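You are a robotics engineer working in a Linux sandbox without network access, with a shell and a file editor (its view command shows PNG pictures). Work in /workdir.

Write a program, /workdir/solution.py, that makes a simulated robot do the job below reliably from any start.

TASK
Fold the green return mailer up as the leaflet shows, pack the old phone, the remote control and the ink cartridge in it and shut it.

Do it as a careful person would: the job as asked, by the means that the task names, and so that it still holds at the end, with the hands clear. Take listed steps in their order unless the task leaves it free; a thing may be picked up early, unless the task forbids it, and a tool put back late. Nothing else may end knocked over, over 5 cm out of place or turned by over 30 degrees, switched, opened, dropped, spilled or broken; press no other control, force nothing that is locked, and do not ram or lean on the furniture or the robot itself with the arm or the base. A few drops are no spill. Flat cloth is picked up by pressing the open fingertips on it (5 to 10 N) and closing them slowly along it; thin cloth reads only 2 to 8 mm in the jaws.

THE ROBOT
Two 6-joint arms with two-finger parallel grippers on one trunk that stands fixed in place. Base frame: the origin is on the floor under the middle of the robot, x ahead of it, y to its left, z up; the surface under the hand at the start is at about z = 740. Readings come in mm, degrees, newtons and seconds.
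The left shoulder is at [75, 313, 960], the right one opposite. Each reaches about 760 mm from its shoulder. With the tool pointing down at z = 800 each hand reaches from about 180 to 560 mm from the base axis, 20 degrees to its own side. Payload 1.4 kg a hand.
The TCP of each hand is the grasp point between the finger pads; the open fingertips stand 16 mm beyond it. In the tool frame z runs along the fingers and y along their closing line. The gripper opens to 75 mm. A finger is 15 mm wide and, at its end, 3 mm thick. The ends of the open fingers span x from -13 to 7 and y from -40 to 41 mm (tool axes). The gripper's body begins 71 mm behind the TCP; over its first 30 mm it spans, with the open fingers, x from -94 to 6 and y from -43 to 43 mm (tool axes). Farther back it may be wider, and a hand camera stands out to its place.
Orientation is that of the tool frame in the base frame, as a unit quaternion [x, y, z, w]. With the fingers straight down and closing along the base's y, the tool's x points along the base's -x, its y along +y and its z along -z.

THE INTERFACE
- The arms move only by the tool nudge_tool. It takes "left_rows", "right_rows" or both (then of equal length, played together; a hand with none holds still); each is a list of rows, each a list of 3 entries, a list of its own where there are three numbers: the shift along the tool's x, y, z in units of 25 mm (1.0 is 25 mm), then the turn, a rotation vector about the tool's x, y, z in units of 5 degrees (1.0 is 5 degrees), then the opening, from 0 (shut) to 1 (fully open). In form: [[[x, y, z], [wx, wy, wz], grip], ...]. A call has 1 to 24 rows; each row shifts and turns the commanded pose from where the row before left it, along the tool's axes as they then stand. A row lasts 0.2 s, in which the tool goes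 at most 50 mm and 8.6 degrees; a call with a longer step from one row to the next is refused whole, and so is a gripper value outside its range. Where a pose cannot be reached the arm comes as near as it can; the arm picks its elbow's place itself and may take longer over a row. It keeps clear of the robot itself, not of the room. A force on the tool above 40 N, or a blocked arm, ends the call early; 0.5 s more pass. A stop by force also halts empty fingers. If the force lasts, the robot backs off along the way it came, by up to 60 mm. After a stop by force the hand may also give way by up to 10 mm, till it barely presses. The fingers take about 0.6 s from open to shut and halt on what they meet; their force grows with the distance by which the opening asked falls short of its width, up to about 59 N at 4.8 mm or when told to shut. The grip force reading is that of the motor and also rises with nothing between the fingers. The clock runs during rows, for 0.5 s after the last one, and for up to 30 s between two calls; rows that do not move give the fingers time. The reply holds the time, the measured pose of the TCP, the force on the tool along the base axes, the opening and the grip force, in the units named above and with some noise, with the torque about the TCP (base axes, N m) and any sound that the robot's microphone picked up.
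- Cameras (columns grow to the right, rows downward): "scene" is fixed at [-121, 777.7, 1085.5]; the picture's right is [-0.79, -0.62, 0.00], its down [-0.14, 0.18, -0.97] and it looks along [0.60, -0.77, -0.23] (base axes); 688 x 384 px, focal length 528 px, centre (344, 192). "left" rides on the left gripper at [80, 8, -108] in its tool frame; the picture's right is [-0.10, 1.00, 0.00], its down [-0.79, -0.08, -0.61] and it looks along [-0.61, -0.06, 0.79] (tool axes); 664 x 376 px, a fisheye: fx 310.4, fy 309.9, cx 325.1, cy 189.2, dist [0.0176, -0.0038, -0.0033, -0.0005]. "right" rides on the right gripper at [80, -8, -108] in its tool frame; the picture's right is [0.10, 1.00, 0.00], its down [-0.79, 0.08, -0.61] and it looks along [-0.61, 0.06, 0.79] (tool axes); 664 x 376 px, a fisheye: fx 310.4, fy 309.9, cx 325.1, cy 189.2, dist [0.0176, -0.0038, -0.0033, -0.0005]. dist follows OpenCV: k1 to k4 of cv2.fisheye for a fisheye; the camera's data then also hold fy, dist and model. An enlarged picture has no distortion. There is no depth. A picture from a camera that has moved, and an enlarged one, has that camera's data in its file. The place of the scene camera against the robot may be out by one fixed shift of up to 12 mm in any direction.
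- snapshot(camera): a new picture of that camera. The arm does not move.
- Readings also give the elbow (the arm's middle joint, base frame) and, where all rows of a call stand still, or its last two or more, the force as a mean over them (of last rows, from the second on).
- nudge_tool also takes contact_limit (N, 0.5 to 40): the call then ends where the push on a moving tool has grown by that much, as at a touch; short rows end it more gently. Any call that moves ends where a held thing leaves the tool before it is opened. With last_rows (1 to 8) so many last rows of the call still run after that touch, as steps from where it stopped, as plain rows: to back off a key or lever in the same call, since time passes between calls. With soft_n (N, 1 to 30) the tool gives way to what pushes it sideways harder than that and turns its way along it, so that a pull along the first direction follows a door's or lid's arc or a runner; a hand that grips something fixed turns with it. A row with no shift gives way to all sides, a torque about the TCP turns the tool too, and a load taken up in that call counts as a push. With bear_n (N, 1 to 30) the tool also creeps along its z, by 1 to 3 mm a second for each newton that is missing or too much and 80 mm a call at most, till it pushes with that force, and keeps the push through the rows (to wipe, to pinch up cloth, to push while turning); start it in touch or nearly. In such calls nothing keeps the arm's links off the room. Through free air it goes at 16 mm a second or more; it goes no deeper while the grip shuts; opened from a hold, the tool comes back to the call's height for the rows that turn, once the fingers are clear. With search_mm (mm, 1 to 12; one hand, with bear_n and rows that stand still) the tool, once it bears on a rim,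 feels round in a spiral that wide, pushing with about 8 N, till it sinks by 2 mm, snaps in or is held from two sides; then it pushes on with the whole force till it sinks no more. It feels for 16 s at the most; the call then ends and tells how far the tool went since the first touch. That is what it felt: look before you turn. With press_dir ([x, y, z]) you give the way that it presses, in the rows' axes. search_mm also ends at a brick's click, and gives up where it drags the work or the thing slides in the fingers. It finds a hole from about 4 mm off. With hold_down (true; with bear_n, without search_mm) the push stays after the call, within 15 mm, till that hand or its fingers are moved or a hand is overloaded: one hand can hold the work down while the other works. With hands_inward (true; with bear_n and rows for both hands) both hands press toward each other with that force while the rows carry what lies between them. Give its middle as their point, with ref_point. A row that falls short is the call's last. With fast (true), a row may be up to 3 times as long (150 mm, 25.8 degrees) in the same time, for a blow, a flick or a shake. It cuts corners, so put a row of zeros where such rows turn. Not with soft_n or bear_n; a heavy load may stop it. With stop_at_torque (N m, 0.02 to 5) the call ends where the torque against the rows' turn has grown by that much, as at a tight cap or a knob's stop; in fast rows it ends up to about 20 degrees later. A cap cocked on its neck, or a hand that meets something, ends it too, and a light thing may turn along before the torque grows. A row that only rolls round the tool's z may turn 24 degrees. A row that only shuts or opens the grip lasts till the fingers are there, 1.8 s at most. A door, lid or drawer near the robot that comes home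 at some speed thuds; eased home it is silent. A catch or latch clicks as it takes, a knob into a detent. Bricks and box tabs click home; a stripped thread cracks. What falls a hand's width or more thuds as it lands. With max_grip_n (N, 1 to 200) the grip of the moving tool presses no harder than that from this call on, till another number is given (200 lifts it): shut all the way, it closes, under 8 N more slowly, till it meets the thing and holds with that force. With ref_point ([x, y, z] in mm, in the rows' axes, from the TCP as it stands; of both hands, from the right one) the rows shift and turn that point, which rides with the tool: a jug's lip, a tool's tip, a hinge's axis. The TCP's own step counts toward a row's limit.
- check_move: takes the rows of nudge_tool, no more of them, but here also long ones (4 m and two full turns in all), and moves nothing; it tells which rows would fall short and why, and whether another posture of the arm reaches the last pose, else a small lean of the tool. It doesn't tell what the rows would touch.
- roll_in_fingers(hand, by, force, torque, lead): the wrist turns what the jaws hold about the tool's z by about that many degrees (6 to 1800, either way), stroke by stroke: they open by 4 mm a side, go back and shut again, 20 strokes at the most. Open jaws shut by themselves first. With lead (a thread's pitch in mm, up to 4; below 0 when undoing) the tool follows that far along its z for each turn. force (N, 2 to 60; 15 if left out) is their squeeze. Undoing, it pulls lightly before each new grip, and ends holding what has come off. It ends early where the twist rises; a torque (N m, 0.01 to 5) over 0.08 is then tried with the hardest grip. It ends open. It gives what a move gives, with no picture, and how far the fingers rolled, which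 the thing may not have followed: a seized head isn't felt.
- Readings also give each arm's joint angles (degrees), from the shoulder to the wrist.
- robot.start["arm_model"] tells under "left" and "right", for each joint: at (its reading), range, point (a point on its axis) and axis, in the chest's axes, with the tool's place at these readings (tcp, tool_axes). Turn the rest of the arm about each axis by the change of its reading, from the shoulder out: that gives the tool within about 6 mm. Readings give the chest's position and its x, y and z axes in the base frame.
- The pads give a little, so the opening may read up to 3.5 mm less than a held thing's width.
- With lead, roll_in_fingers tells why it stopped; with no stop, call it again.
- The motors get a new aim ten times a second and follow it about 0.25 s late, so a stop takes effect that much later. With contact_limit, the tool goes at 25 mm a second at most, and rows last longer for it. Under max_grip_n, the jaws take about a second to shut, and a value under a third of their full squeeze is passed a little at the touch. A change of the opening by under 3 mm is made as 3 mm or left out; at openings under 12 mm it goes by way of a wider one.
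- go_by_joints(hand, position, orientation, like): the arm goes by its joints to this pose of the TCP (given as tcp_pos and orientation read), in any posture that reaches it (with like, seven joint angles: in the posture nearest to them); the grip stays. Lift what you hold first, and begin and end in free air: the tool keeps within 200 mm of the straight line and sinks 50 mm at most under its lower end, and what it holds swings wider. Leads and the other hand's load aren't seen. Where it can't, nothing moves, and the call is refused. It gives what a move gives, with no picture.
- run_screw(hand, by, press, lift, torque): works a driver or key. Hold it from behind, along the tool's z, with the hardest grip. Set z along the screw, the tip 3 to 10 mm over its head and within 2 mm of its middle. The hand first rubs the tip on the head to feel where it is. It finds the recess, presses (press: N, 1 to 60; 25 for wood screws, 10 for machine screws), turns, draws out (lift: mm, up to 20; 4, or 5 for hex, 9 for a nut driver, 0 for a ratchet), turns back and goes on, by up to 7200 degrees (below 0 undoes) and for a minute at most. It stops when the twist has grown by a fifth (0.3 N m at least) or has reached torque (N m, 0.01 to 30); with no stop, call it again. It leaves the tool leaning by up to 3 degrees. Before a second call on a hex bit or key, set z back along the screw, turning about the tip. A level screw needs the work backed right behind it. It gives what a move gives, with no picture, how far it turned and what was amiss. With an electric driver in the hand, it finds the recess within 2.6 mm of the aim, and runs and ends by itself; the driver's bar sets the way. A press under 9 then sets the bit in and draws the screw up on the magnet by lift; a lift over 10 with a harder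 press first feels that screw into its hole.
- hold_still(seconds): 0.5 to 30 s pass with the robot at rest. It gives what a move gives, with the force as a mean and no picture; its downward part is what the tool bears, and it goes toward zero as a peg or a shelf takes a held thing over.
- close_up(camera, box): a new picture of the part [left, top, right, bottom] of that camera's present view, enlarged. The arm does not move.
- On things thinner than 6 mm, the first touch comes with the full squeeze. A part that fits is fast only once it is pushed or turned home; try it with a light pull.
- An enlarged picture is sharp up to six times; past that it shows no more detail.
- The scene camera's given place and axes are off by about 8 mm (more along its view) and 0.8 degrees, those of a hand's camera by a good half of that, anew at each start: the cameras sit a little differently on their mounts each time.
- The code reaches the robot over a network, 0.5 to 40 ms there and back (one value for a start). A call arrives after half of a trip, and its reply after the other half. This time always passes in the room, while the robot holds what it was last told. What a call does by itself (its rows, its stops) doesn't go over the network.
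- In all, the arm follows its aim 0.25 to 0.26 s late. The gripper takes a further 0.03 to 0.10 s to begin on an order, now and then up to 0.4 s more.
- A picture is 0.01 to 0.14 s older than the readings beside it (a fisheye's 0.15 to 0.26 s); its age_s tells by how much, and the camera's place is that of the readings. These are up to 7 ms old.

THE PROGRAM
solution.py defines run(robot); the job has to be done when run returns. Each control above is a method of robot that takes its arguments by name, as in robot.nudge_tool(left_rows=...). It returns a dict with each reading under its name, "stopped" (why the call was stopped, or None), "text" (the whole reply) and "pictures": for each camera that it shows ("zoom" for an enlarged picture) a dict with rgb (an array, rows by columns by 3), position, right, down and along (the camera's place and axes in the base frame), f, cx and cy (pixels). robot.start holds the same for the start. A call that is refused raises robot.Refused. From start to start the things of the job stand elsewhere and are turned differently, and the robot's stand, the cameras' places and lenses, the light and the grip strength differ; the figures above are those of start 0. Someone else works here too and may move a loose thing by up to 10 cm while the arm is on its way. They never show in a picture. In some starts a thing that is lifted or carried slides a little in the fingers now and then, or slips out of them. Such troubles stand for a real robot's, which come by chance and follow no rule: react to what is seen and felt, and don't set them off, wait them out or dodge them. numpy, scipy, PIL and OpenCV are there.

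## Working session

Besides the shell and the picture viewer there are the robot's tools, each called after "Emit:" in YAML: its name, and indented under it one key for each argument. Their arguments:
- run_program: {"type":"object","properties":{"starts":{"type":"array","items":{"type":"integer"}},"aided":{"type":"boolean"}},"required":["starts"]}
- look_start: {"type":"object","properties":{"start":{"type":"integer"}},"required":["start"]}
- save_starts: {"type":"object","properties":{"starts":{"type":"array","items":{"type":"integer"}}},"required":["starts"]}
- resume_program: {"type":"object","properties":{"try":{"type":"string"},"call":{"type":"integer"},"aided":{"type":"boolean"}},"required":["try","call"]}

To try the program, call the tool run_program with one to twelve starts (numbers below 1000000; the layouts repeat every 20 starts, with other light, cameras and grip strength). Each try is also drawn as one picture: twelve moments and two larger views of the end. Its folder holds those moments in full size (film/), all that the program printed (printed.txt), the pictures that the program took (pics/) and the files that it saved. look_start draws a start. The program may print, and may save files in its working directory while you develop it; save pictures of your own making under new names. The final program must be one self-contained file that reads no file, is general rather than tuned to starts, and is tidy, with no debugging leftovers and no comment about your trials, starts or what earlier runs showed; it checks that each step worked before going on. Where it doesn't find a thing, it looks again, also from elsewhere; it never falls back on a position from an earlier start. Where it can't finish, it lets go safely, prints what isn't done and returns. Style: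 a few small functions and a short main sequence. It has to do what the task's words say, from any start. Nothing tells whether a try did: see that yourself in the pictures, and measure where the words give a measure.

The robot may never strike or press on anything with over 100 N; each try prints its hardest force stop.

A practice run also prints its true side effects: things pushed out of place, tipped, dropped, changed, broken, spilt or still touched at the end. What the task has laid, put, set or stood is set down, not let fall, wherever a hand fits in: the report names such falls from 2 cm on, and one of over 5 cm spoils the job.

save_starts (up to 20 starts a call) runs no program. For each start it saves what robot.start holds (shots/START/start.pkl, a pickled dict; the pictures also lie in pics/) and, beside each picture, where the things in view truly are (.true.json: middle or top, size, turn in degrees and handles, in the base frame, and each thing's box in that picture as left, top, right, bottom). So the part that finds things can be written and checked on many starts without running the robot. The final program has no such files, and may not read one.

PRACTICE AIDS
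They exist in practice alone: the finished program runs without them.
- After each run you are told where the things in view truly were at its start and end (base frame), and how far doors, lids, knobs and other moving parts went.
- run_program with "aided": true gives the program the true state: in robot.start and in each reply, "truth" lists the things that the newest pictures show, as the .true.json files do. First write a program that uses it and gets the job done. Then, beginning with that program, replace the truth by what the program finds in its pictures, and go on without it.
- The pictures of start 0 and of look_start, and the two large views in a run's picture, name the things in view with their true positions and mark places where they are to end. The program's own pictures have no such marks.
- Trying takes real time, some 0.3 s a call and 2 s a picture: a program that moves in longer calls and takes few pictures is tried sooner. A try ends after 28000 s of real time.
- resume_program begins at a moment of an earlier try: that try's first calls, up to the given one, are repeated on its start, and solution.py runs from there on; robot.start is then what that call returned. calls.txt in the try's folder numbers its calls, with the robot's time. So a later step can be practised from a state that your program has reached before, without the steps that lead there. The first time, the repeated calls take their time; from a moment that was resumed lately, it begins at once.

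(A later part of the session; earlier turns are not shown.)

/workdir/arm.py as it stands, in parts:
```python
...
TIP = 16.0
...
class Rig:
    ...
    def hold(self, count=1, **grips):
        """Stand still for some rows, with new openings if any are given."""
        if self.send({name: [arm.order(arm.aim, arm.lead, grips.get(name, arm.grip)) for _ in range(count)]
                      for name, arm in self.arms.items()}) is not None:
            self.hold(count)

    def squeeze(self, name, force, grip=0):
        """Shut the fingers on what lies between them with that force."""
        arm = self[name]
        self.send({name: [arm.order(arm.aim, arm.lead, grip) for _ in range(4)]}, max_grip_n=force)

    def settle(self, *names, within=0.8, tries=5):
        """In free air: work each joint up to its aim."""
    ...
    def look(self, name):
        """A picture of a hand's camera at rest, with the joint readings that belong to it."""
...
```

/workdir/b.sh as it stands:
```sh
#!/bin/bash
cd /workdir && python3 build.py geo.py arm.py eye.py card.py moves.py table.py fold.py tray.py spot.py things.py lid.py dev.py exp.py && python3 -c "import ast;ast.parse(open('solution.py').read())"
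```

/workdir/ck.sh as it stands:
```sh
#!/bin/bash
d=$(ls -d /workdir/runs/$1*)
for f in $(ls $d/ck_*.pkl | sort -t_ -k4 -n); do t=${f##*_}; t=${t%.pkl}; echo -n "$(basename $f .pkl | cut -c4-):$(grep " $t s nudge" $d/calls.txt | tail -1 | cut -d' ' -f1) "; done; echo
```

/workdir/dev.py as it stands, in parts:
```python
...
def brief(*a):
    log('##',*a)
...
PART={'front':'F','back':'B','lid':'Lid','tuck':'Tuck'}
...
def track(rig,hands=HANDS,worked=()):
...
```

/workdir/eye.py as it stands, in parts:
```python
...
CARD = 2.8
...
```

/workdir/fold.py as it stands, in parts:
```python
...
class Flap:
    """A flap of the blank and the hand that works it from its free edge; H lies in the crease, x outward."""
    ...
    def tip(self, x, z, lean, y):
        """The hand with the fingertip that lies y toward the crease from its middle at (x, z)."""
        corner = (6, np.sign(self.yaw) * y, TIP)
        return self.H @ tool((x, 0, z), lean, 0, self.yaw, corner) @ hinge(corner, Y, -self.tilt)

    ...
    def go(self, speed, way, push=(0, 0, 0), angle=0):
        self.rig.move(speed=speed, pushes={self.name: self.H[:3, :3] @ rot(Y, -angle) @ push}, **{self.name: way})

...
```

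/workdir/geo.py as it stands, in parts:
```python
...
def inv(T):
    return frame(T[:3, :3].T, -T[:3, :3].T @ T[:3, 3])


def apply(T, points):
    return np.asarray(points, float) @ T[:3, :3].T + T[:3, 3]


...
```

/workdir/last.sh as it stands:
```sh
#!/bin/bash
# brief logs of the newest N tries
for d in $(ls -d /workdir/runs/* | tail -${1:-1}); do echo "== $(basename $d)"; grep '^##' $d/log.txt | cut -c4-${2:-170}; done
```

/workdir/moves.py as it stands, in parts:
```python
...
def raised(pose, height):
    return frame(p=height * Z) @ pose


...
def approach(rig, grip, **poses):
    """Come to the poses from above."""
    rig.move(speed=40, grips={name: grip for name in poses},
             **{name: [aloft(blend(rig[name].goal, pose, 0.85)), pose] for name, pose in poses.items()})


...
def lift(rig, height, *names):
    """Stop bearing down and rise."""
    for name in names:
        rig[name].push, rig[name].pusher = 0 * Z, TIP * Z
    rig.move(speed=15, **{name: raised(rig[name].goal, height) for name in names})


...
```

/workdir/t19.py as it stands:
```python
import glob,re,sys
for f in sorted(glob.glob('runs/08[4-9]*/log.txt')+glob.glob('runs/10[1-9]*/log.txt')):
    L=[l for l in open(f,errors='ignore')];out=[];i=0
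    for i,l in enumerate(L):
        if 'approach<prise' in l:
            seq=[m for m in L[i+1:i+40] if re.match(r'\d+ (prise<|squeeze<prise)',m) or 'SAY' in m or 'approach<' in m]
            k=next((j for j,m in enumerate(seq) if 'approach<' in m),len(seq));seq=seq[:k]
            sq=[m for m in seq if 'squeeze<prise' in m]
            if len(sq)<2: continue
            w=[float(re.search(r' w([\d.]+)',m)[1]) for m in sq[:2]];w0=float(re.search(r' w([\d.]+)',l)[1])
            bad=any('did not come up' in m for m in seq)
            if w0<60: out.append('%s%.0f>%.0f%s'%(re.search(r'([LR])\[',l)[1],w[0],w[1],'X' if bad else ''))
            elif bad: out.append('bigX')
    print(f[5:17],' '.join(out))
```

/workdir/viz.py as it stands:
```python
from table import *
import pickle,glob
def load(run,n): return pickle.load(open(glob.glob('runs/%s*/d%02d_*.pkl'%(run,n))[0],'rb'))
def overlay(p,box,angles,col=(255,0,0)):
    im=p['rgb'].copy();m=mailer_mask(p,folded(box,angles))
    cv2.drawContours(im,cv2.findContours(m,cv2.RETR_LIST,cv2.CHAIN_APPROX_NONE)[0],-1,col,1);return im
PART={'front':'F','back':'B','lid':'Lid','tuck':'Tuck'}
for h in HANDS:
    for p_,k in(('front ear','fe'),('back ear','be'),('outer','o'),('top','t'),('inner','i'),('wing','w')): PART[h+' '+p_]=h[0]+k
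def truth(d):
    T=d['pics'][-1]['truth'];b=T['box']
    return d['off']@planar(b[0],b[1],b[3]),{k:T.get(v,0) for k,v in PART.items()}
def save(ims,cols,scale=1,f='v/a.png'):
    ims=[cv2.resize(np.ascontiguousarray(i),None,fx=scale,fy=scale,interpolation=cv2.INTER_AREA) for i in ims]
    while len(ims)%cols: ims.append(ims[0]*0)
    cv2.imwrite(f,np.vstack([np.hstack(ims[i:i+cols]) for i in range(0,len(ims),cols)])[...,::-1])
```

```bash
cd /workdir && sed -i "s#runs/10\[1-9\]\*/log.txt#runs/10[7-9]*/log.txt#; s#glob.glob('runs/08\[4-9\]\*/log.txt')+##" t19.py; python3 t19.py; for r in 160 161; do n=$(grep -an "SAY folding the left back" runs/107_start$r/log.txt | head -2 | cut -d: -f1); for k in $n; do sed -n "$((k-9)),$((k-1))p" runs/107_start$r/log.txt | grep -a -v settle| cut -c1-110; echo; done; grep -a "^## survey n1\|crease_flaps" runs/107_start$r/log.txt | grep -a "^##" | head -5; done
cat > t23.py <<'E'
from viz import *
ims=[]
for f in sorted(glob.glob('runs/107_start16[019]/d*_things.pkl')):
    d=pickle.load(open(f,'rb'))
    if 'lies' in d.get('who',''): ims.append(d['pics'][-1]['rgb'][:300,130:530])
save(ims,3,0.8)
E
python3 t23.py
```

```text
107_start160 L44>38X L46>39X L44>44 R45>45
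107_start161 L44>36X L44>36X L44>33X L44>43 R44>44
107_start162 L44>43 R46>46
107_start166 L46>46 R46>46
107_start169 L46>46 R45>45
107_start170 L46>46 R45>45
107_start176 L45>45 R44>40X R45>45
107_start178 L44>44 R44>42
240 prise<start L[87 127 3] o[-1 2 0] w55.9 
241 prise<start L[86 127 2] o[-1 2 0] w55.9 f[-2 -1 19] 
243 squeeze<prise L[86 128 1] o[-2 3 -1] w44.3 f[0 -1 20] box=[349 4 742 2 0]
244 prise<start L[86 126 1] o[-2 3 -1] w44.3 f[-3 2 17] 
250 squeeze<prise L[86 129 2] o[-2 5 -1] w37.5 f[1 2 17] 
252 prise<start L[86 125 4] o[-2 5 -1] w29.4 f[-4 3 17] 
255 prise<start L[86 118 12] o[-2 5 1] w28.9 f[-3 5 16] 

272 prise<start L[86 125 3] o[-2 1 1] w55.6 
273 prise<start L[85 126 1] o[-3 1 -1] w55.6 f[-1 1 20] 
275 squeeze<prise L[85 125 1] o[-2 0 -1] w45.6 f[-2 0 20] box=[349 6 742 2 0]
276 prise<start L[85 125 1] o[-2 1 -1] w45.6 f[-3 2 18] 
282 squeeze<prise L[85 128 1] o[-2 4 -1] w39.4 f[0 1 19] 
284 prise<start L[86 122 4] o[-2 2 -1] w28.6 f[-1 2 17] 
287 prise<start L[86 115 11] o[-1 3 0] w27.8 f[-3 4 17] 

## survey n15 [354 3 0] off [6.7 0.8 0.1] max 4.6 rms 1.38 tips 1.1
## 227 crease_flaps [355 4 2] e-0.5,3.0,-0.5 q0.98 F=82/82
## 263 crease_flaps [356 7 2] e0.0,3.0,-0.5 q0.98 lbe=0/0
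## 295 crease_flaps [356 9 2] e0.5,2.0,-0.0 q0.98 lbe=0/-0
## 361 crease_flaps [356 12 2] e0.5,2.0,-0.0 q0.98 lbe=90/89
272 prise<start L[86 125 3] o[-2 0 1] w55.9 
273 prise<start L[85 126 1] o[-3 0 -1] w55.6 f[2 -3 18] 
275 squeeze<prise L[84 128 1] o[-3 3 -2] w44.3 f[2 0 19] 
276 prise<start L[83 127 1] o[-4 4 -2] w44.3 f[-2 3 17] 
282 squeeze<prise L[84 131 1] o[-3 7 -1] w35.7 f[-1 2 18] 
284 prise<start L[84 127 3] o[-3 8 -2] w27.9 f[-2 4 17] 
287 prise<start L[86 121 11] o[-2 8 0] w27.3 f[-3 6 17] 

311 prise<start L[85 124 3] o[-3 -1 1] w55.6 
312 prise<start L[84 125 1] o[-4 0 -1] w55.4 f[1 -2 19] 
314 squeeze<prise L[83 127 0] o[-5 2 -2] w44.5 f[0 1 19] box=[354 0 742 -1 0]
316 prise<start L[83 127 0] o[-5 4 -2] w44.5 f[-2 2 16] 
322 squeeze<prise L[83 131 1] o[-4 7 -2] w35.5 f[-1 3 18] 
323 prise<start L[84 127 3] o[-4 8 -2] w27.7 f[-2 4 16] 
326 prise<start L[85 121 10] o[-2 8 -1] w27.1 f[-3 5 16] 

## survey n16 [347 2 0] off [-7.3  5.1  0.8] max 6.2 rms 1.32 tips 1.5
## 262 crease_flaps [347 1 0] e0.0,-2.0,0.5 q0.98 F=82/82
## 298 crease_flaps [347 3 0] e0.0,0.0,0.5 q0.98 lbe=-0/0
## 337 crease_flaps [346 5 0] e-0.5,-0.5,-0.5 q0.98 lbe=-0/-0
## 372 crease_flaps [347 6 1] e0.1,0.0,0.0 q0.98 lbe=-1/0
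```

View /workdir/v/a.png

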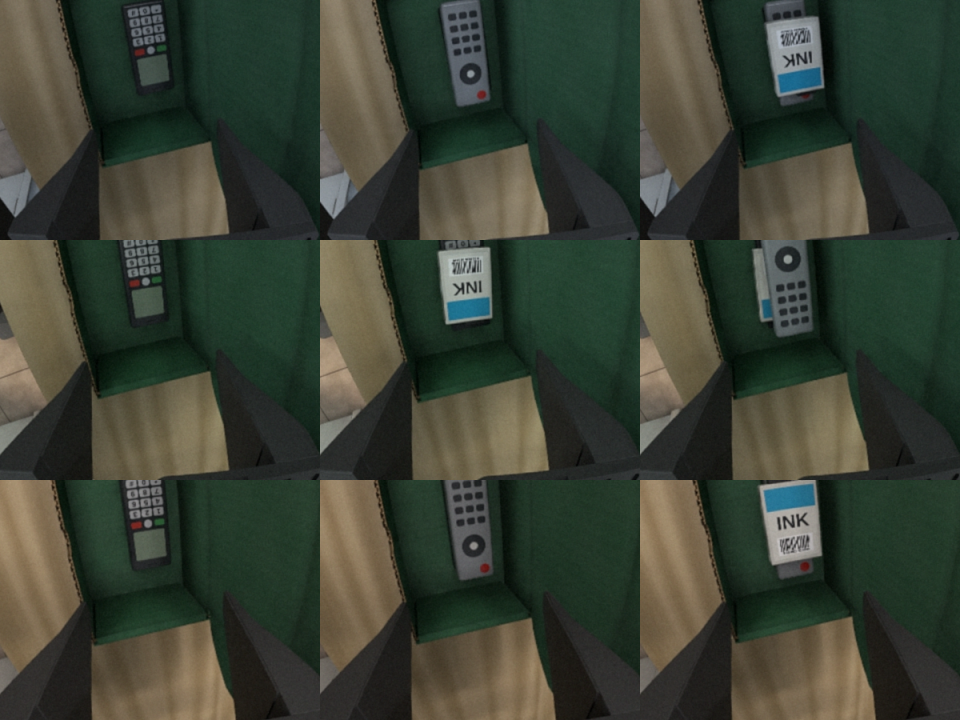

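```bash
cd /workdir && cat > exp.py <<'E'
def probe(self,lean,mode):
    rig, arm, name = self.rig, self.arm, self.name
    opening = min(75, self.length + 4)
    foot = self.length + 6 - opening
    out=[]
    def note(t):
        c=apply(inv(self.H)@arm.pose,TIP*Z);ln=np.degrees(np.arcsin((inv(self.H)@arm.pose)[2,1]))
        out.append('%.0f/%.0f r%.1f g%.0f'%(c[0]-arm.width/2,c[0]+arm.width/2,ln,rig.reply[name+'_grip_force']))
    def bear(angles, force, share):
        arm.pusher = np.array([6, np.sign(self.yaw) * share * arm.width / 2, TIP])
        self.go(8, [self.tip(foot, CARD - 0.5, lean - a, arm.width / 2) for a in angles], -force * Z)
    above = self.tip(foot, CARD, lean, opening / 2)
    approach(rig, opening / 75, **{name: raised(above, 70)})
    self.go(12, raised(above, 6));rig.settle(name)
    bear([0, 0, 0], 4, 0);bear([0, 0, 0], 15, 0)
    rig.squeeze(name, 20, (opening - 12) / 75);note('s1')
    foot += 4
    bear([0, 0, 0] if mode=='A' else [0.4,0.8,1.2], 15, 0.7 if mode=='A' else 1);note('sh')
    rig.squeeze(name, 8, (opening-28)/75);note('s2')
    bear([2, 4, 6,8], 15, 1);rig.look(name)
    brief(lean,mode,' | '.join(out),'ear',rig.truth[PART[self.part]])
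    bear([4,0],5,0);rig.hold(3,**{name:1});lift(rig,50,name);track(rig)
def trial(rig):
  for k in range(3):
    for a in ((2.9,'A'),(2.2,'A'),(2.9,'B'),(3.5,'B')):
      for name,s in (('left',1),):
        probe(Flap(rig, name, name + " back ear", (82, s * 95, s * 90), 52, -s * 90,tilt=np.interp(-s * rig.box[1, 3], (30, 90), (15, 28))),*a)
E
./b.sh; ./ck.sh 107_start161 | cut -c1-120
```

```text
s1_40.7:49 t2_69.4:88 t3_90.6:123 s4_168.8:207 t5_263.0:285 t6_298.8:321 t7_338.0:363 t8_372.9:397 t9_438.0:467 t10_503.
```

Emit:
resume_program:
  try: "107_start161"
  call: 285
  aided: true

```text
start 161: the program ran to its end; ended at 703 s after 501 calls; force stops 0; side effects: none; picture: runs/108_start161/film.png
truly, at the start (base frame, mm): green return mailer middle [392.0, 81.0, 741.0], turned -103.0 degrees; old phone middle [602.0, -239.0, 748.0], turned -180.0 degrees; green return mailer inside top [396.0, 80.0, 743.0], turned -103.0 degrees; remote control middle [671.0, 296.0, 748.0], turned -8.0 degrees; ink cartridge middle [573.0, 279.0, 748.0], turned -143.0 degrees; green return mailer left front ear middle [329.0, 218.0, 741.0], turned to -0.0 degrees (shut 90.0, open 0.0); green return mailer left outer wall middle [422.0, 212.0, 741.0], turned to -0.0 degrees (shut 90.0, open 0.0); green return mailer left wall top middle [430.0, 251.0, 741.0], turned to 0.0 degrees (shut 90.0, open 0.0); green return mailer left inner wall middle [439.0, 289.0, 741.0], turned to 0.0 degrees (shut 90.0, open 0.0); green return mailer front wall middle [301.0, 101.0, 741.0], turned to -0.0 degrees (shut 90.0, open 0.0); green return mailer right front ear middle [276.0, -16.0, 741.0], turned to -0.0 degrees (shut 90.0, open 0.0); green return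 mailer left back ear middle [508.0, 178.0, 741.0], turned to 0.0 degrees (shut 90.0, open 0.0); green return mailer right wall top middle [353.0, -90.0, 741.0], turned to 0.0 degrees (shut 90.0, open 0.0); green return mailer right outer wall middle [362.0, -51.0, 741.0], turned to -0.0 degrees (shut 90.0, open 0.0); green return mailer right inner wall middle [345.0, -128.0, 741.0], turned to 0.0 degrees (shut 90.0, open 0.0); green return mailer back wall middle [483.0, 60.0, 741.0], turned to -0.0 degrees (shut 90.0, open 0.0)
truly, at the end (base frame, mm): green return mailer middle [353.0, -52.0, 742.0], turned -95.0 degrees; old phone middle [602.0, -239.0, 748.0], turned -180.0 degrees; green return mailer inside top [357.0, -53.0, 743.0], turned -95.0 degrees; remote control middle [671.0, 296.0, 748.0], turned -8.0 degrees; ink cartridge middle [573.0, 279.0, 748.0], turned -143.0 degrees; green return mailer right inner wall middle [335.0, -266.0, 742.0], turned to -0.0 degrees (shut 90.0, open 0.0); green return mailer right front ear middle [281.0, -167.0, 776.0], turned to -0.8 degrees (shut 90.0, open 0.0); green return mailer left front ear middle [302.0, 73.0, 776.0], turned to -0.8 degrees (shut 90.0, open 0.0); green return mailer left inner wall middle [372.0, 161.0, 742.0], turned to -0.1 degrees (shut 90.0, open 0.0); green return mailer right wall top middle [338.0, -226.0, 742.0], turned to 0.2 degrees (shut 90.0, open 0.0); green return mailer left wall top middle [368.0, 122.0, 742.0], turned to 0.0 degrees (shut 90.0, open 0.0); green return mailer right outer wall middle [342.0, -187.0, 742.0], turned to 0.0 degrees (shut 90.0, open 0.0); green return mailer left outer wall middle [365.0, 82.0, 742.0], turned to 0.1 degrees (shut 90.0, open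 0.0); green return mailer right back ear middle [434.0, -180.0, 742.0], turned to 0.0 degrees (shut 90.0, open 0.0); green return mailer left back ear middle [455.0, 60.0, 742.0], turned to 0.0 degrees (shut 90.0, open 0.0); green return mailer front wall middle [292.0, -47.0, 777.0], turned to 81.1 degrees (shut 90.0, open 0.0)
truly, parts that move: green return mailer left front ear turns from 90 (shut) to 0 (open) degrees: -0 at the start, -6.4 to -0 on the way, -0.8 at the end; green return mailer left outer wall turns from 90 (shut) to 0 (open) degrees: -0 at the start, -0 to 0.2 on the way, 0.1 at the end; green return mailer left wall top turns from 90 (shut) to 0 (open) degrees: 0 at the start, 0 to 0.2 on the way, 0 at the end; green return mailer left inner wall turns from 90 (shut) to 0 (open) degrees: 0 at the start, -0.1 to 0 on the way, -0.1 at the end; green return mailer front wall turns from 90 (shut) to 0 (open) degrees: -0 at the start, -0 to 138.3 on the way, 81.1 at the end; green return mailer right front ear turns from 90 (shut) to 0 (open) degrees: -0 at the start, -6.4 to -0 on the way, -0.8 at the end; green return mailer left back ear turns from 90 (shut) to 0 (open) degrees: 0 at the start, 0 to 8.8 on the way, 0 at the end; green return mailer right wall top turns from 90 (shut) to 0 (open) degrees: 0 at the start, 0 to 0.3 on the way, 0.2 at the end
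```

```bash
cd /workdir && ./last.sh 1 220 | grep -v " probe \|END"
```

```text
== 108_start161
2.9 A 8/54 r-2.5 g13 | 8/54 r-2.4 g12 | 8/54 r-2.4 g12 ear 7.6
2.2 A 10/55 r-2.5 g11 | 8/54 r-2.2 g10 | 8/54 r-2.1 g11 ear 8.4
2.9 B 8/54 r-2.7 g10 | 9/54 r-1.9 g11 | 9/54 r-1.6 g10 ear 7.7
3.5 B 10/55 r-3.0 g5 | 11/55 r-1.7 g5 | 11/55 r-1.4 g6 ear 7.7
2.9 A 11/56 r-2.8 g6 | 9/55 r-2.6 g6 | 9/55 r-2.5 g6 ear 7.8
2.2 A 7/54 r-2.5 g11 | 6/53 r-2.3 g12 | 6/52 r-2.1 g11 ear 8.6
2.9 B 12/56 r-3.0 g4 | 10/55 r-1.0 g4 | 12/55 r-0.8 g13 ear 8.8
3.5 B 9/55 r-3.0 g3 | 8/54 r-2.1 g4 | 10/54 r-1.4 g11 ear 7.7
2.9 A 9/54 r-2.7 g8 | 8/54 r-2.6 g9 | 8/54 r-2.6 g9 ear 8.0
2.2 A 9/54 r-3.0 g6 | 8/53 r-2.5 g7 | 8/53 r-2.5 g7 ear 8.7
2.9 B 10/55 r-3.0 g6 | 10/54 r-1.2 g6 | 10/54 r-1.1 g6 ear 8.1
3.5 B 12/57 r-2.8 g7 | 10/55 r-1.6 g7 | 10/55 r-1.5 g7 ear 7.7
```

```bash
cd /workdir && wc -l *.py | tail -50 && cat f.sh b.sh && cat fold.py
```

```text
    54 fitcol.py
   187 fold.py
    97 geo.py
    17 job.py
    17 lat.py
     8 lay.py
    59 lib.py
   137 lid.py
   117 lid_old.py
    14 mont.py
   141 moves.py
    14 offl.py
    13 pr.py
    14 rch.py
    25 rect.py
    14 rect2.py
  1820 solution.py
    86 spot.py
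    83 spot_old.py
    16 t.py
     4 t1.py
     6 t10.py
    20 t11.py
    17 t12.py
    17 t13.py
    29 t14.py
     2 t15.py
    10 t16.py
    21 t17.py
     9 t18.py
    14 t19.py
     8 t2.py
    13 t20.py
    17 t21.py
     4 t22.py
     6 t23.py
    16 t3.py
    17 t4.py
    15 t5.py
    16 t6.py
    13 t7.py
    25 t8.py
    11 t9.py
   130 table.py
   164 things.py
   187 things_old.py
   134 tray.py
    68 vis.py
    16 viz.py
  4876 total
#!/bin/bash
cd /workdir && python3 build.py geo.py arm.py eye.py card.py moves.py table.py fold.py tray.py spot.py things.py lid.py job.py && python3 -c "import ast;ast.parse(open('solution.py').read())"
#!/bin/bash
cd /workdir && python3 build.py geo.py arm.py eye.py card.py moves.py table.py fold.py tray.py spot.py things.py lid.py dev.py exp.py && python3 -c "import ast;ast.parse(open('solution.py').read())"
from table import *
# ---------------------------------------------------------- creasing flaps


class Flap:
    """A flap of the blank and the hand that works it from its free edge; H lies in the crease, x outward."""

    def __init__(self, rig, name, part, crease, length, yaw, lean=10, tilt=0):
        self.rig, self.name, self.arm, self.part = rig, name, rig[name], part
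        self.crease, self.length, self.yaw, self.lean, self.tilt = planar(*crease, 0), length, yaw, lean, tilt

    @property
    def H(self):
        return self.rig.box @ self.crease

    def tip(self, x, z, lean, y):
        """The hand with the fingertip that lies y toward the crease from its middle at (x, z)."""
        corner = (6, np.sign(self.yaw) * y, TIP)
        return self.H @ tool((x, 0, z), lean, 0, self.yaw, corner) @ hinge(corner, Y, -self.tilt)

    def pad(self, radius, angle, up=0):
        """The open hand with its outer pad, `up` above the tip, on a point of the flap."""
        x, _, z = rot(Y, -angle) @ X * radius - up * rot(Y, self.lean) @ Z
        return self.tip(x, z, self.lean, -37.5)

    def go(self, speed, way, push=(0, 0, 0), angle=0):
        self.rig.move(speed=speed, pushes={self.name: self.H[:3, :3] @ rot(Y, -angle) @ push}, **{self.name: way})

    def prise(self, top, squeeze):
        """Lift the flat flap: one fingertip bears on the card by the crease while the other pad takes the edge."""
        rig, arm, name = self.rig, self.arm, self.name
        opening = min(75, self.length + 4)
        foot, lean = self.length + 6 - opening, 0.6 + np.degrees(CARD / opening)

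        def bear(angles, force, share):
            arm.pusher = np.array([6, np.sign(self.yaw) * share * arm.width / 2, TIP])
            self.go(8, [self.tip(foot, CARD - 0.5, lean - a, arm.width / 2) for a in angles], -force * Z)

        above = self.tip(foot, CARD, lean, opening / 2)
        approach(rig, opening / 75, **{name: raised(above, 70)})
        self.go(12, raised(above, 6))
        rig.settle(name)
        bear([0, 0, 0], 4, 0)
        bear([0, 0, 0], 15, 0)
        rig.squeeze(name, 20, (opening - 12) / 75)
        foot += 4
        bear([0, 0, 0], 15, 0.7)
        rig.squeeze(name, squeeze, (opening - 28) / 75)
        bear([2, 4, 6], 15, 1)
        bear(np.linspace(10, top, 6), 15, 1)
        check(arm.width > opening - 24, "the flap did not come up")
        self.go(4, raised(arm.goal, 3))
        rig.hold(3, **{name: 1})
        arm.pusher = TIP * Z
        self.go(20, raised(self.pad(self.length + 6, 0), 40))

    def start(self, top, squeeze):
        """Prise the flap up unless it stands open already."""
        if self.rig.angle.get(self.part, 0) < 20:
            self.prise(top, squeeze)
            self.rig.angle[self.part] = 12
        else:
            approach(self.rig, 1, **{self.name: raised(self.pad(self.length + 6, 0), 80)})

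    def carry(self, start, top=70):
        """Put the outer pad behind the edge of the flap, which stands at `start` degrees, and carry it up."""
        up = min(self.length * np.sin(np.radians(start)) - 1, 27)
        self.go(12, frame(p=self.H[:3, 0] * 8) @ self.pad(self.length, start, up))
        self.go(4, self.pad(self.length, start, up), (-4, 0, 0))
        self.go(8, [self.pad(self.length, a, up) for a in np.linspace(min(start + 10, top), top, 5)], (-1.5, 0, 3), top)

    def angle(self):
        """How far the outer fingertip has pushed the flap over, when that is beyond upright."""
        x, _, z = apply(inv(self.H) @ self.arm.pose, (6, -np.sign(self.yaw) * self.arm.width / 2, TIP))
        return np.degrees(np.arctan2(z - CARD / 2, x) + CARD / 2 / np.hypot(x, z)) % 360

    def overfold(self, top, seconds, force, rest):
        """Push the flap far past upright and keep it there, so that it springs back to upright."""
        self.carry(np.clip(self.rig.angle[self.part], 12, 70))
        aim, radius = top - 6, self.length - 12
        self.go(8, [self.pad(radius, angle) for angle in np.linspace(90, aim, 4)], force * Z, aim)
        for _ in range(5):
            self.rig.hold(1)
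            short = top - self.angle()
            if short < 2:
                break
            aim += min(short, 10)
            self.go(8, self.pad(radius, aim), force * Z, aim)
        self.rig.robot.hold_still(seconds=seconds)
        self.rig.angle[self.part] = rest
        lift(self.rig, self.length + 10, self.name)


def pin(rig, name, u, v, lean, force, z=CARD):
    """Hold the mailer down with a hand that leans to its own side; v counts toward that side."""
    s = SIDE[name]
    press(rig, force, **{name: rig.box @ standing((u, s * v, z), lean, s * 90, 0)})


def near_hand(rig):
    return HANDS[int(rig.box[1, 3] < 0)]


def front_wall(rig):
    """Fold the front wall up with the hand that has more room at the trunk."""
    turned = abs(heading(rig.box)) > 10
    flaps = [Flap(rig, name, "front", (-56.5, s * (-28 if turned else 45), 180), 73.2, s * 90, lean=4) for name, s in SIDE.items()]
    flap = max(flaps, key=lambda flap: flap.arm.fk(flap.arm.solve(flap.pad(80, 0), flap.arm.aim)[0])[0, 3])
    helper = other(flap.name)
    if turned:
        pin(rig, helper, 35, 160, 35, 19)
    flap.start(34, 13)
    if not turned:
        pin(rig, helper, 30, 45, 35, 19)
    flap.overfold(140, 25, 3.5, 83)
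    lift(rig, 60, helper)


def back_ear(rig, name):
    s = SIDE[name]
    flap = Flap(rig, name, name + " back ear", (82, s * 95, s * 90), 52, -s * 90,
                tilt=np.interp(-s * rig.box[1, 3], (30, 90), (15, 28)))
    flap.start(34, 8)
    pin(rig, other(name), 5, 50, 25, 17)
    flap.overfold(152, 3, 1.5, 89)
    lift(rig, 60, other(name))


def front_ear(rig, name):
    """Pinch an ear of the standing front wall and turn it far inward with the wrist."""
    s, part = SIDE[name], name + " front ear"
    wall = rig.box @ hinge((-56.5, 0, CARD / 2), Y, rig.angle["front"] - 90)
    crease = np.array([apply(inv(rig.box) @ wall, (-56.5, 0, 42))[0] + 2, s * 95, 42])

    def at(angle, turn=0):
        return rig.box @ hinge(crease, Z, -s * angle) @ tool(crease + s * 32 * Y, yaw=s * (90 - turn))

    pin(rig, other(name), 0, 135, 20, 15)
    approach(rig, 0.55, **{name: raised(at(0, 20), 50)})
    rig.move(speed=12, **{name: at(0, 20)})
    rig.move(speed=4, grips={name: 0.1}, **{name: at(20)})
    rig.squeeze(name, 200)
    rig.move(speed=12, **{name: [at(angle) for angle in np.linspace(20, 150, 14)]})
    check(rig[name].width > 1.2, "the ear is not in the fingers")
    rig.robot.hold_still(seconds=12)
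    rig.move(speed=12, **{name: [at(angle) for angle in np.linspace(150, 88, 7)]})
    rig.hold(2, **{name: 0.3})
    rig.angle[part] = 88
    lift(rig, 60, *HANDS)


def curl(rig, name):
    """Bend both creases of a side so far that its inner wall can be rolled over later."""
    s = SIDE[name]
    flap = Flap(rig, name, name + " inner", (0, s * 174.7, s * 90), 74.7, -s * 90)
    flap.start(38, 9)
    pin(rig, other(name), 0, 0, 20, 17)
    flap.carry(10, 65)
    flap.go(16, [flap.pad(flap.length, 45, 13), flap.pad(flap.length + 12, 25, 13)])
    flap.carry(22, 70)

    def on_inner_wall(outer, inner):
        x, _, z = rot(Y, -outer) @ X * 76.5 + rot(Y, -outer - inner) @ X * 50
        return flap.tip(x - 76.5, z, 15, -37.5)

    way = [on_inner_wall(*angles) for angles in ((5, 75), (15, 80), (30, 85), (45, 95))]
    for pose in way:
        flap.go(8, pose, (-2, 0, 0))
    flap.go(16, [way[2], frame(p=rig.box[:3, 1] * s * 30) @ way[2]])
    rig.angle.update({name + " outer": 26, name + " inner": 32})
    lift(rig, 60, *HANDS)


def crease_flaps(rig):
    def beyond(part, angle):
        return lambda: rig.angle.get(part, 0) > angle

    attempt(rig, "folding the front wall", beyond("front", 72), front_wall, worked=["front"])
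    if abs(heading(rig.box)) > 10:
        place_blank(rig, rig.place)
    for ear, step in (("back ear", back_ear), ("front ear", front_ear)):
        for name in HANDS:
            part = name + " " + ear
            attempt(rig, "folding the " + part, beyond(part, 68), step, name, worked=[part] * (step is back_ear))
    for name in HANDS:
        attempt(rig, "curling the %s side" % name, beyond(name + " outer", 12), curl, name,
                worked=[name + " outer", name + " inner"])
```

```bash
cd /workdir && cat things.py && cat t23.py
```

```text
from spot import *
# ------------------------------------------------------------------ packing

SEARCH_VIEWS = [(290, 230, 950, 0, 0), (340, 220, 940, 25, 0), (290, 230, 980, 0, 40), (340, 250, 980, 35, 20),
                (330, 210, 990, 25, -30), (330, 115, 990, 0, 0)]


def within_walls(rig, spot):
    return np.all(np.abs(apply(inv(rig.box), spot[:3, 3])[:2]) < (60, 95))


def search_table(rig, things):
    """Look from ever more places till the things are found, and give their poses."""
    spots = {}
    for x, v, z, lean, yaw in SEARCH_VIEWS:
        for name, s in SIDE.items():
            with contextlib.suppress(Failed):
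                rig.move(speed=40, **{name: tool((x, rig.box[1, 3] + s * v, z), lean, 180, s * yaw)})
        pictures = [rig.look(name) for name in HANDS]
        for thing in things:
            if thing not in spots and (spot := find(rig, pictures, thing)) is not None and not within_walls(rig, spot):
                spots[thing] = spot
        if len(spots) == len(things):
            break
    park(rig, *HANDS)
    return spots


def hover(rig, name, thing, spot, grasp):
    """Come over a thing with the open hand and look again, till it lies where it is expected."""
    for _ in range(4):
        pose = grasp(spot)
        approach(rig, 1, **{name: frame(p=30 * unit(pose[:3, 0] * (1, 1, 0)) + 70 * Z) @ pose})
        expected, spot = spot, find(rig, [rig.look(name)], thing, spot)
        check(spot is not None, "the %s is not where it was seen" % thing)
        if np.linalg.norm(gap(expected, spot)[:2]) < 25:
            return spot
    raise Failed("the %s does not lie still" % thing)


def tow(rig, name, thing, spot, goal):
    """Draw a thing over the table by a fingertip on its top; the pad only grips while the hand leans under 45 degrees."""
    arm = rig[name]

    def easy(pose):
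        q, miss = arm.solve(pose, arm.aim)
        return miss < 0.5 and q[2] > 38

    def on_top(spot):
        away = unit((spot[:3, 3] - arm.points[0]) * (1, 1, 0))
        out, room = np.degrees(np.arctan2(away[1], away[0])), np.subtract(LOOKS[thing][0][1:4:2], 14)
        middle, near = apply(spot, [(0, 0, THICK), (*np.clip(-45 * away @ spot[:3, :2], -room, room), THICK)])
        if middle[0] < 330:
            return standing(middle, yaw=-SIDE[name] * 80)
        ways = [(middle, lean) for lean in range(10, 41, 5)] + [((middle + near) / 2, 40), (near, 40), (near, 42)]
        poses = [standing(top, lean, out + 180, out) for top, lean in ways]
        return next((p for p in poses if easy(p) and easy(raised(p, 30))), poses[-1])

    spot = hover(rig, name, thing, spot, on_top)
    rig.move(speed=10, grips={name: 0}, **{name: raised(on_top(spot), 30)})
    force = np.interp(spot[0, 3], (600, 740), (4, 5.5))
    set_down(rig, force, **{name: on_top(spot)})
    rig.move(speed=10, pushes={name: -force * Z + 2 * unit(goal - spot[:3, 3])}, **{name: standing(goal + (THICK - 0.5) * Z)})
    rig.hold(1)
    lift(rig, 60, name)
    return planar(*goal[:2], heading(spot))


def pick(rig, name, thing, spot):
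    """Take a thing by its long sides and lift it a little."""
    arm = rig[name]

    def grasp(spot):
        yaw = SIDE[name] * ((SIDE[name] * heading(spot) + 125) % 180 - 125)
        return tool(spot[:3, 3] + 3 * Z, yaw=yaw)

    spot = hover(rig, name, thing, spot, lambda spot: tool(spot[:3, 3] + 3 * Z))
    rig.move(speed=25, **{name: [raised(grasp(spot), 60), raised(grasp(spot), 30)]})
    rig.settle(name, within=2, tries=2)
    rig.move(speed=8, **{name: grasp(spot)})
    rig.squeeze(name, 35)
    rig.move(speed=10, **{name: raised(grasp(spot), 20)})
    check(30 < arm.width < 54, "the %s is not in the fingers" % thing)


def lay_in(rig, name, thing, level):
    """Carry the held thing over the side wall and set it down on those that lie in the tray."""
    s, arm, width = SIDE[name], rig[name], rig[name].width
    lean, v = 17 - 2 * level, -8

    def at(u, v, z):
        return rig.box @ tool((u, v, z), lean, 180, -s * 90)

    z = CARD + THICK * level + 3 + width / 2 * np.sin(np.radians(lean))
    for way in (at(-20, s * 235, 25), [at(-12, s * 180, 100), at(8, v, 100)]):
        rig.move(speed=20, **{name: way})
        check(abs(arm.width - width) < 5, "the %s slipped out" % thing)
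        rig.carried = thing
    rig.settle(name, within=2, tries=2)
    rig.move(speed=8, **{name: at(16, v, z + 10)})
    rig.settle(name, within=1.5, tries=2)
    rig.move(speed=3, **{name: at(16, v, z - 1)})
    rig.hold(3, **{name: (width + 9) / 75})
    rig.move(speed=12, **{name: [at(16, v, z + 20), at(4, v, 110)]})
    rig.move(speed=30, **{name: at(-10, s * 200, 130)})


def put_back(rig, name, beside):
    """Set a thing that is still in the fingers down on the table."""
    arm = rig[name]
    if arm.grip == 0 and arm.width > 30:
        rig.move(speed=15, **{name: [aloft(arm.goal), tool(beside + 150 * Z), tool(beside + 8 * Z)]})


def fetch(rig, thing, spot, level):
    """Make room for the arm, draw the thing up beside the tray and put it in."""
    name = HANDS[int(spot[1, 3] < rig.box[1, 3])]
    s, shoulder = SIDE[name], rig[name].points[0]
    passing = np.interp(420, (shoulder[0], spot[0, 3]), (shoulder[1], spot[1, 3]))
    limit = max(min(s * passing - 225, rig.edge - 305 if s > 0 else np.inf), -100)
    if s * rig.box[1, 3] > limit + 12:
        place_tray(rig, 350, s * limit)
    beside = np.array([320, rig.box[1, 3] + s * 245, TABLE])
    if np.linalg.norm(spot[:3, 3] - beside) > 30:
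        spot = tow(rig, name, thing, spot, beside)
    pick(rig, name, thing, spot)
    try:
        lay_in(rig, name, thing, level)
    finally:
        put_back(rig, name, beside)


def lies_in_tray(rig, thing, level):
    """Look from above whether the thing lies on those that are in the tray."""
    name = near_hand(rig)
    s = SIDE[name]
    rig.move(speed=40, **{name: [rig.box @ tool((-10, s * v, 150), 15, 180, -s * 90) for v in (200, -30)]})
    picture = rig.look(name)
    rig.move(speed=40, **{name: rig.box @ tool((-10, s * 200, 150), 15, 180, -s * 90)})
    park(rig, name)
    picture["into"] = picture["into"] @ frame(p=(CARD + THICK * level) * Z)
    spot = find(rig, [picture], thing, rig.box @ planar(16, -8, 90, 0))
    return spot is not None and within_walls(rig, spot)


def pack(rig):
    """Put the things in one by one, looking for them anew each time; one that is seen nowhere may be hidden in the tray."""
    missing = list(LOOKS)
    for _ in range(12):
        spots, level = search_table(rig, missing), len(LOOKS) - len(missing)
        check(spots, "finding the " + " and the ".join(missing))
        thing = min(spots, key=lambda thing: (spots[thing][1, 3] > rig.box[1, 3], spots[thing][0, 3]))
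        rig.carried = None
        try:
            fetch(rig, thing, spots[thing], level)
        except (Failed, rig.robot.Refused) as trouble:
            print("packing the %s: %s" % (thing, trouble))
            back_off(rig, *HANDS)
        track(rig)
        if thing == rig.carried and (lies_in_tray(rig, thing, level) or not search_table(rig, [thing])):
            missing.remove(thing)
        if not missing:
            return
    raise Failed("packing the " + " and the ".join(missing))
from viz import *
ims=[]
for f in sorted(glob.glob('runs/107_start16[019]/d*_things.pkl')):
    d=pickle.load(open(f,'rb'))
    if 'lies' in d.get('who',''): ims.append(d['pics'][-1]['rgb'][:300,130:530])
save(ims,3,0.8)
```

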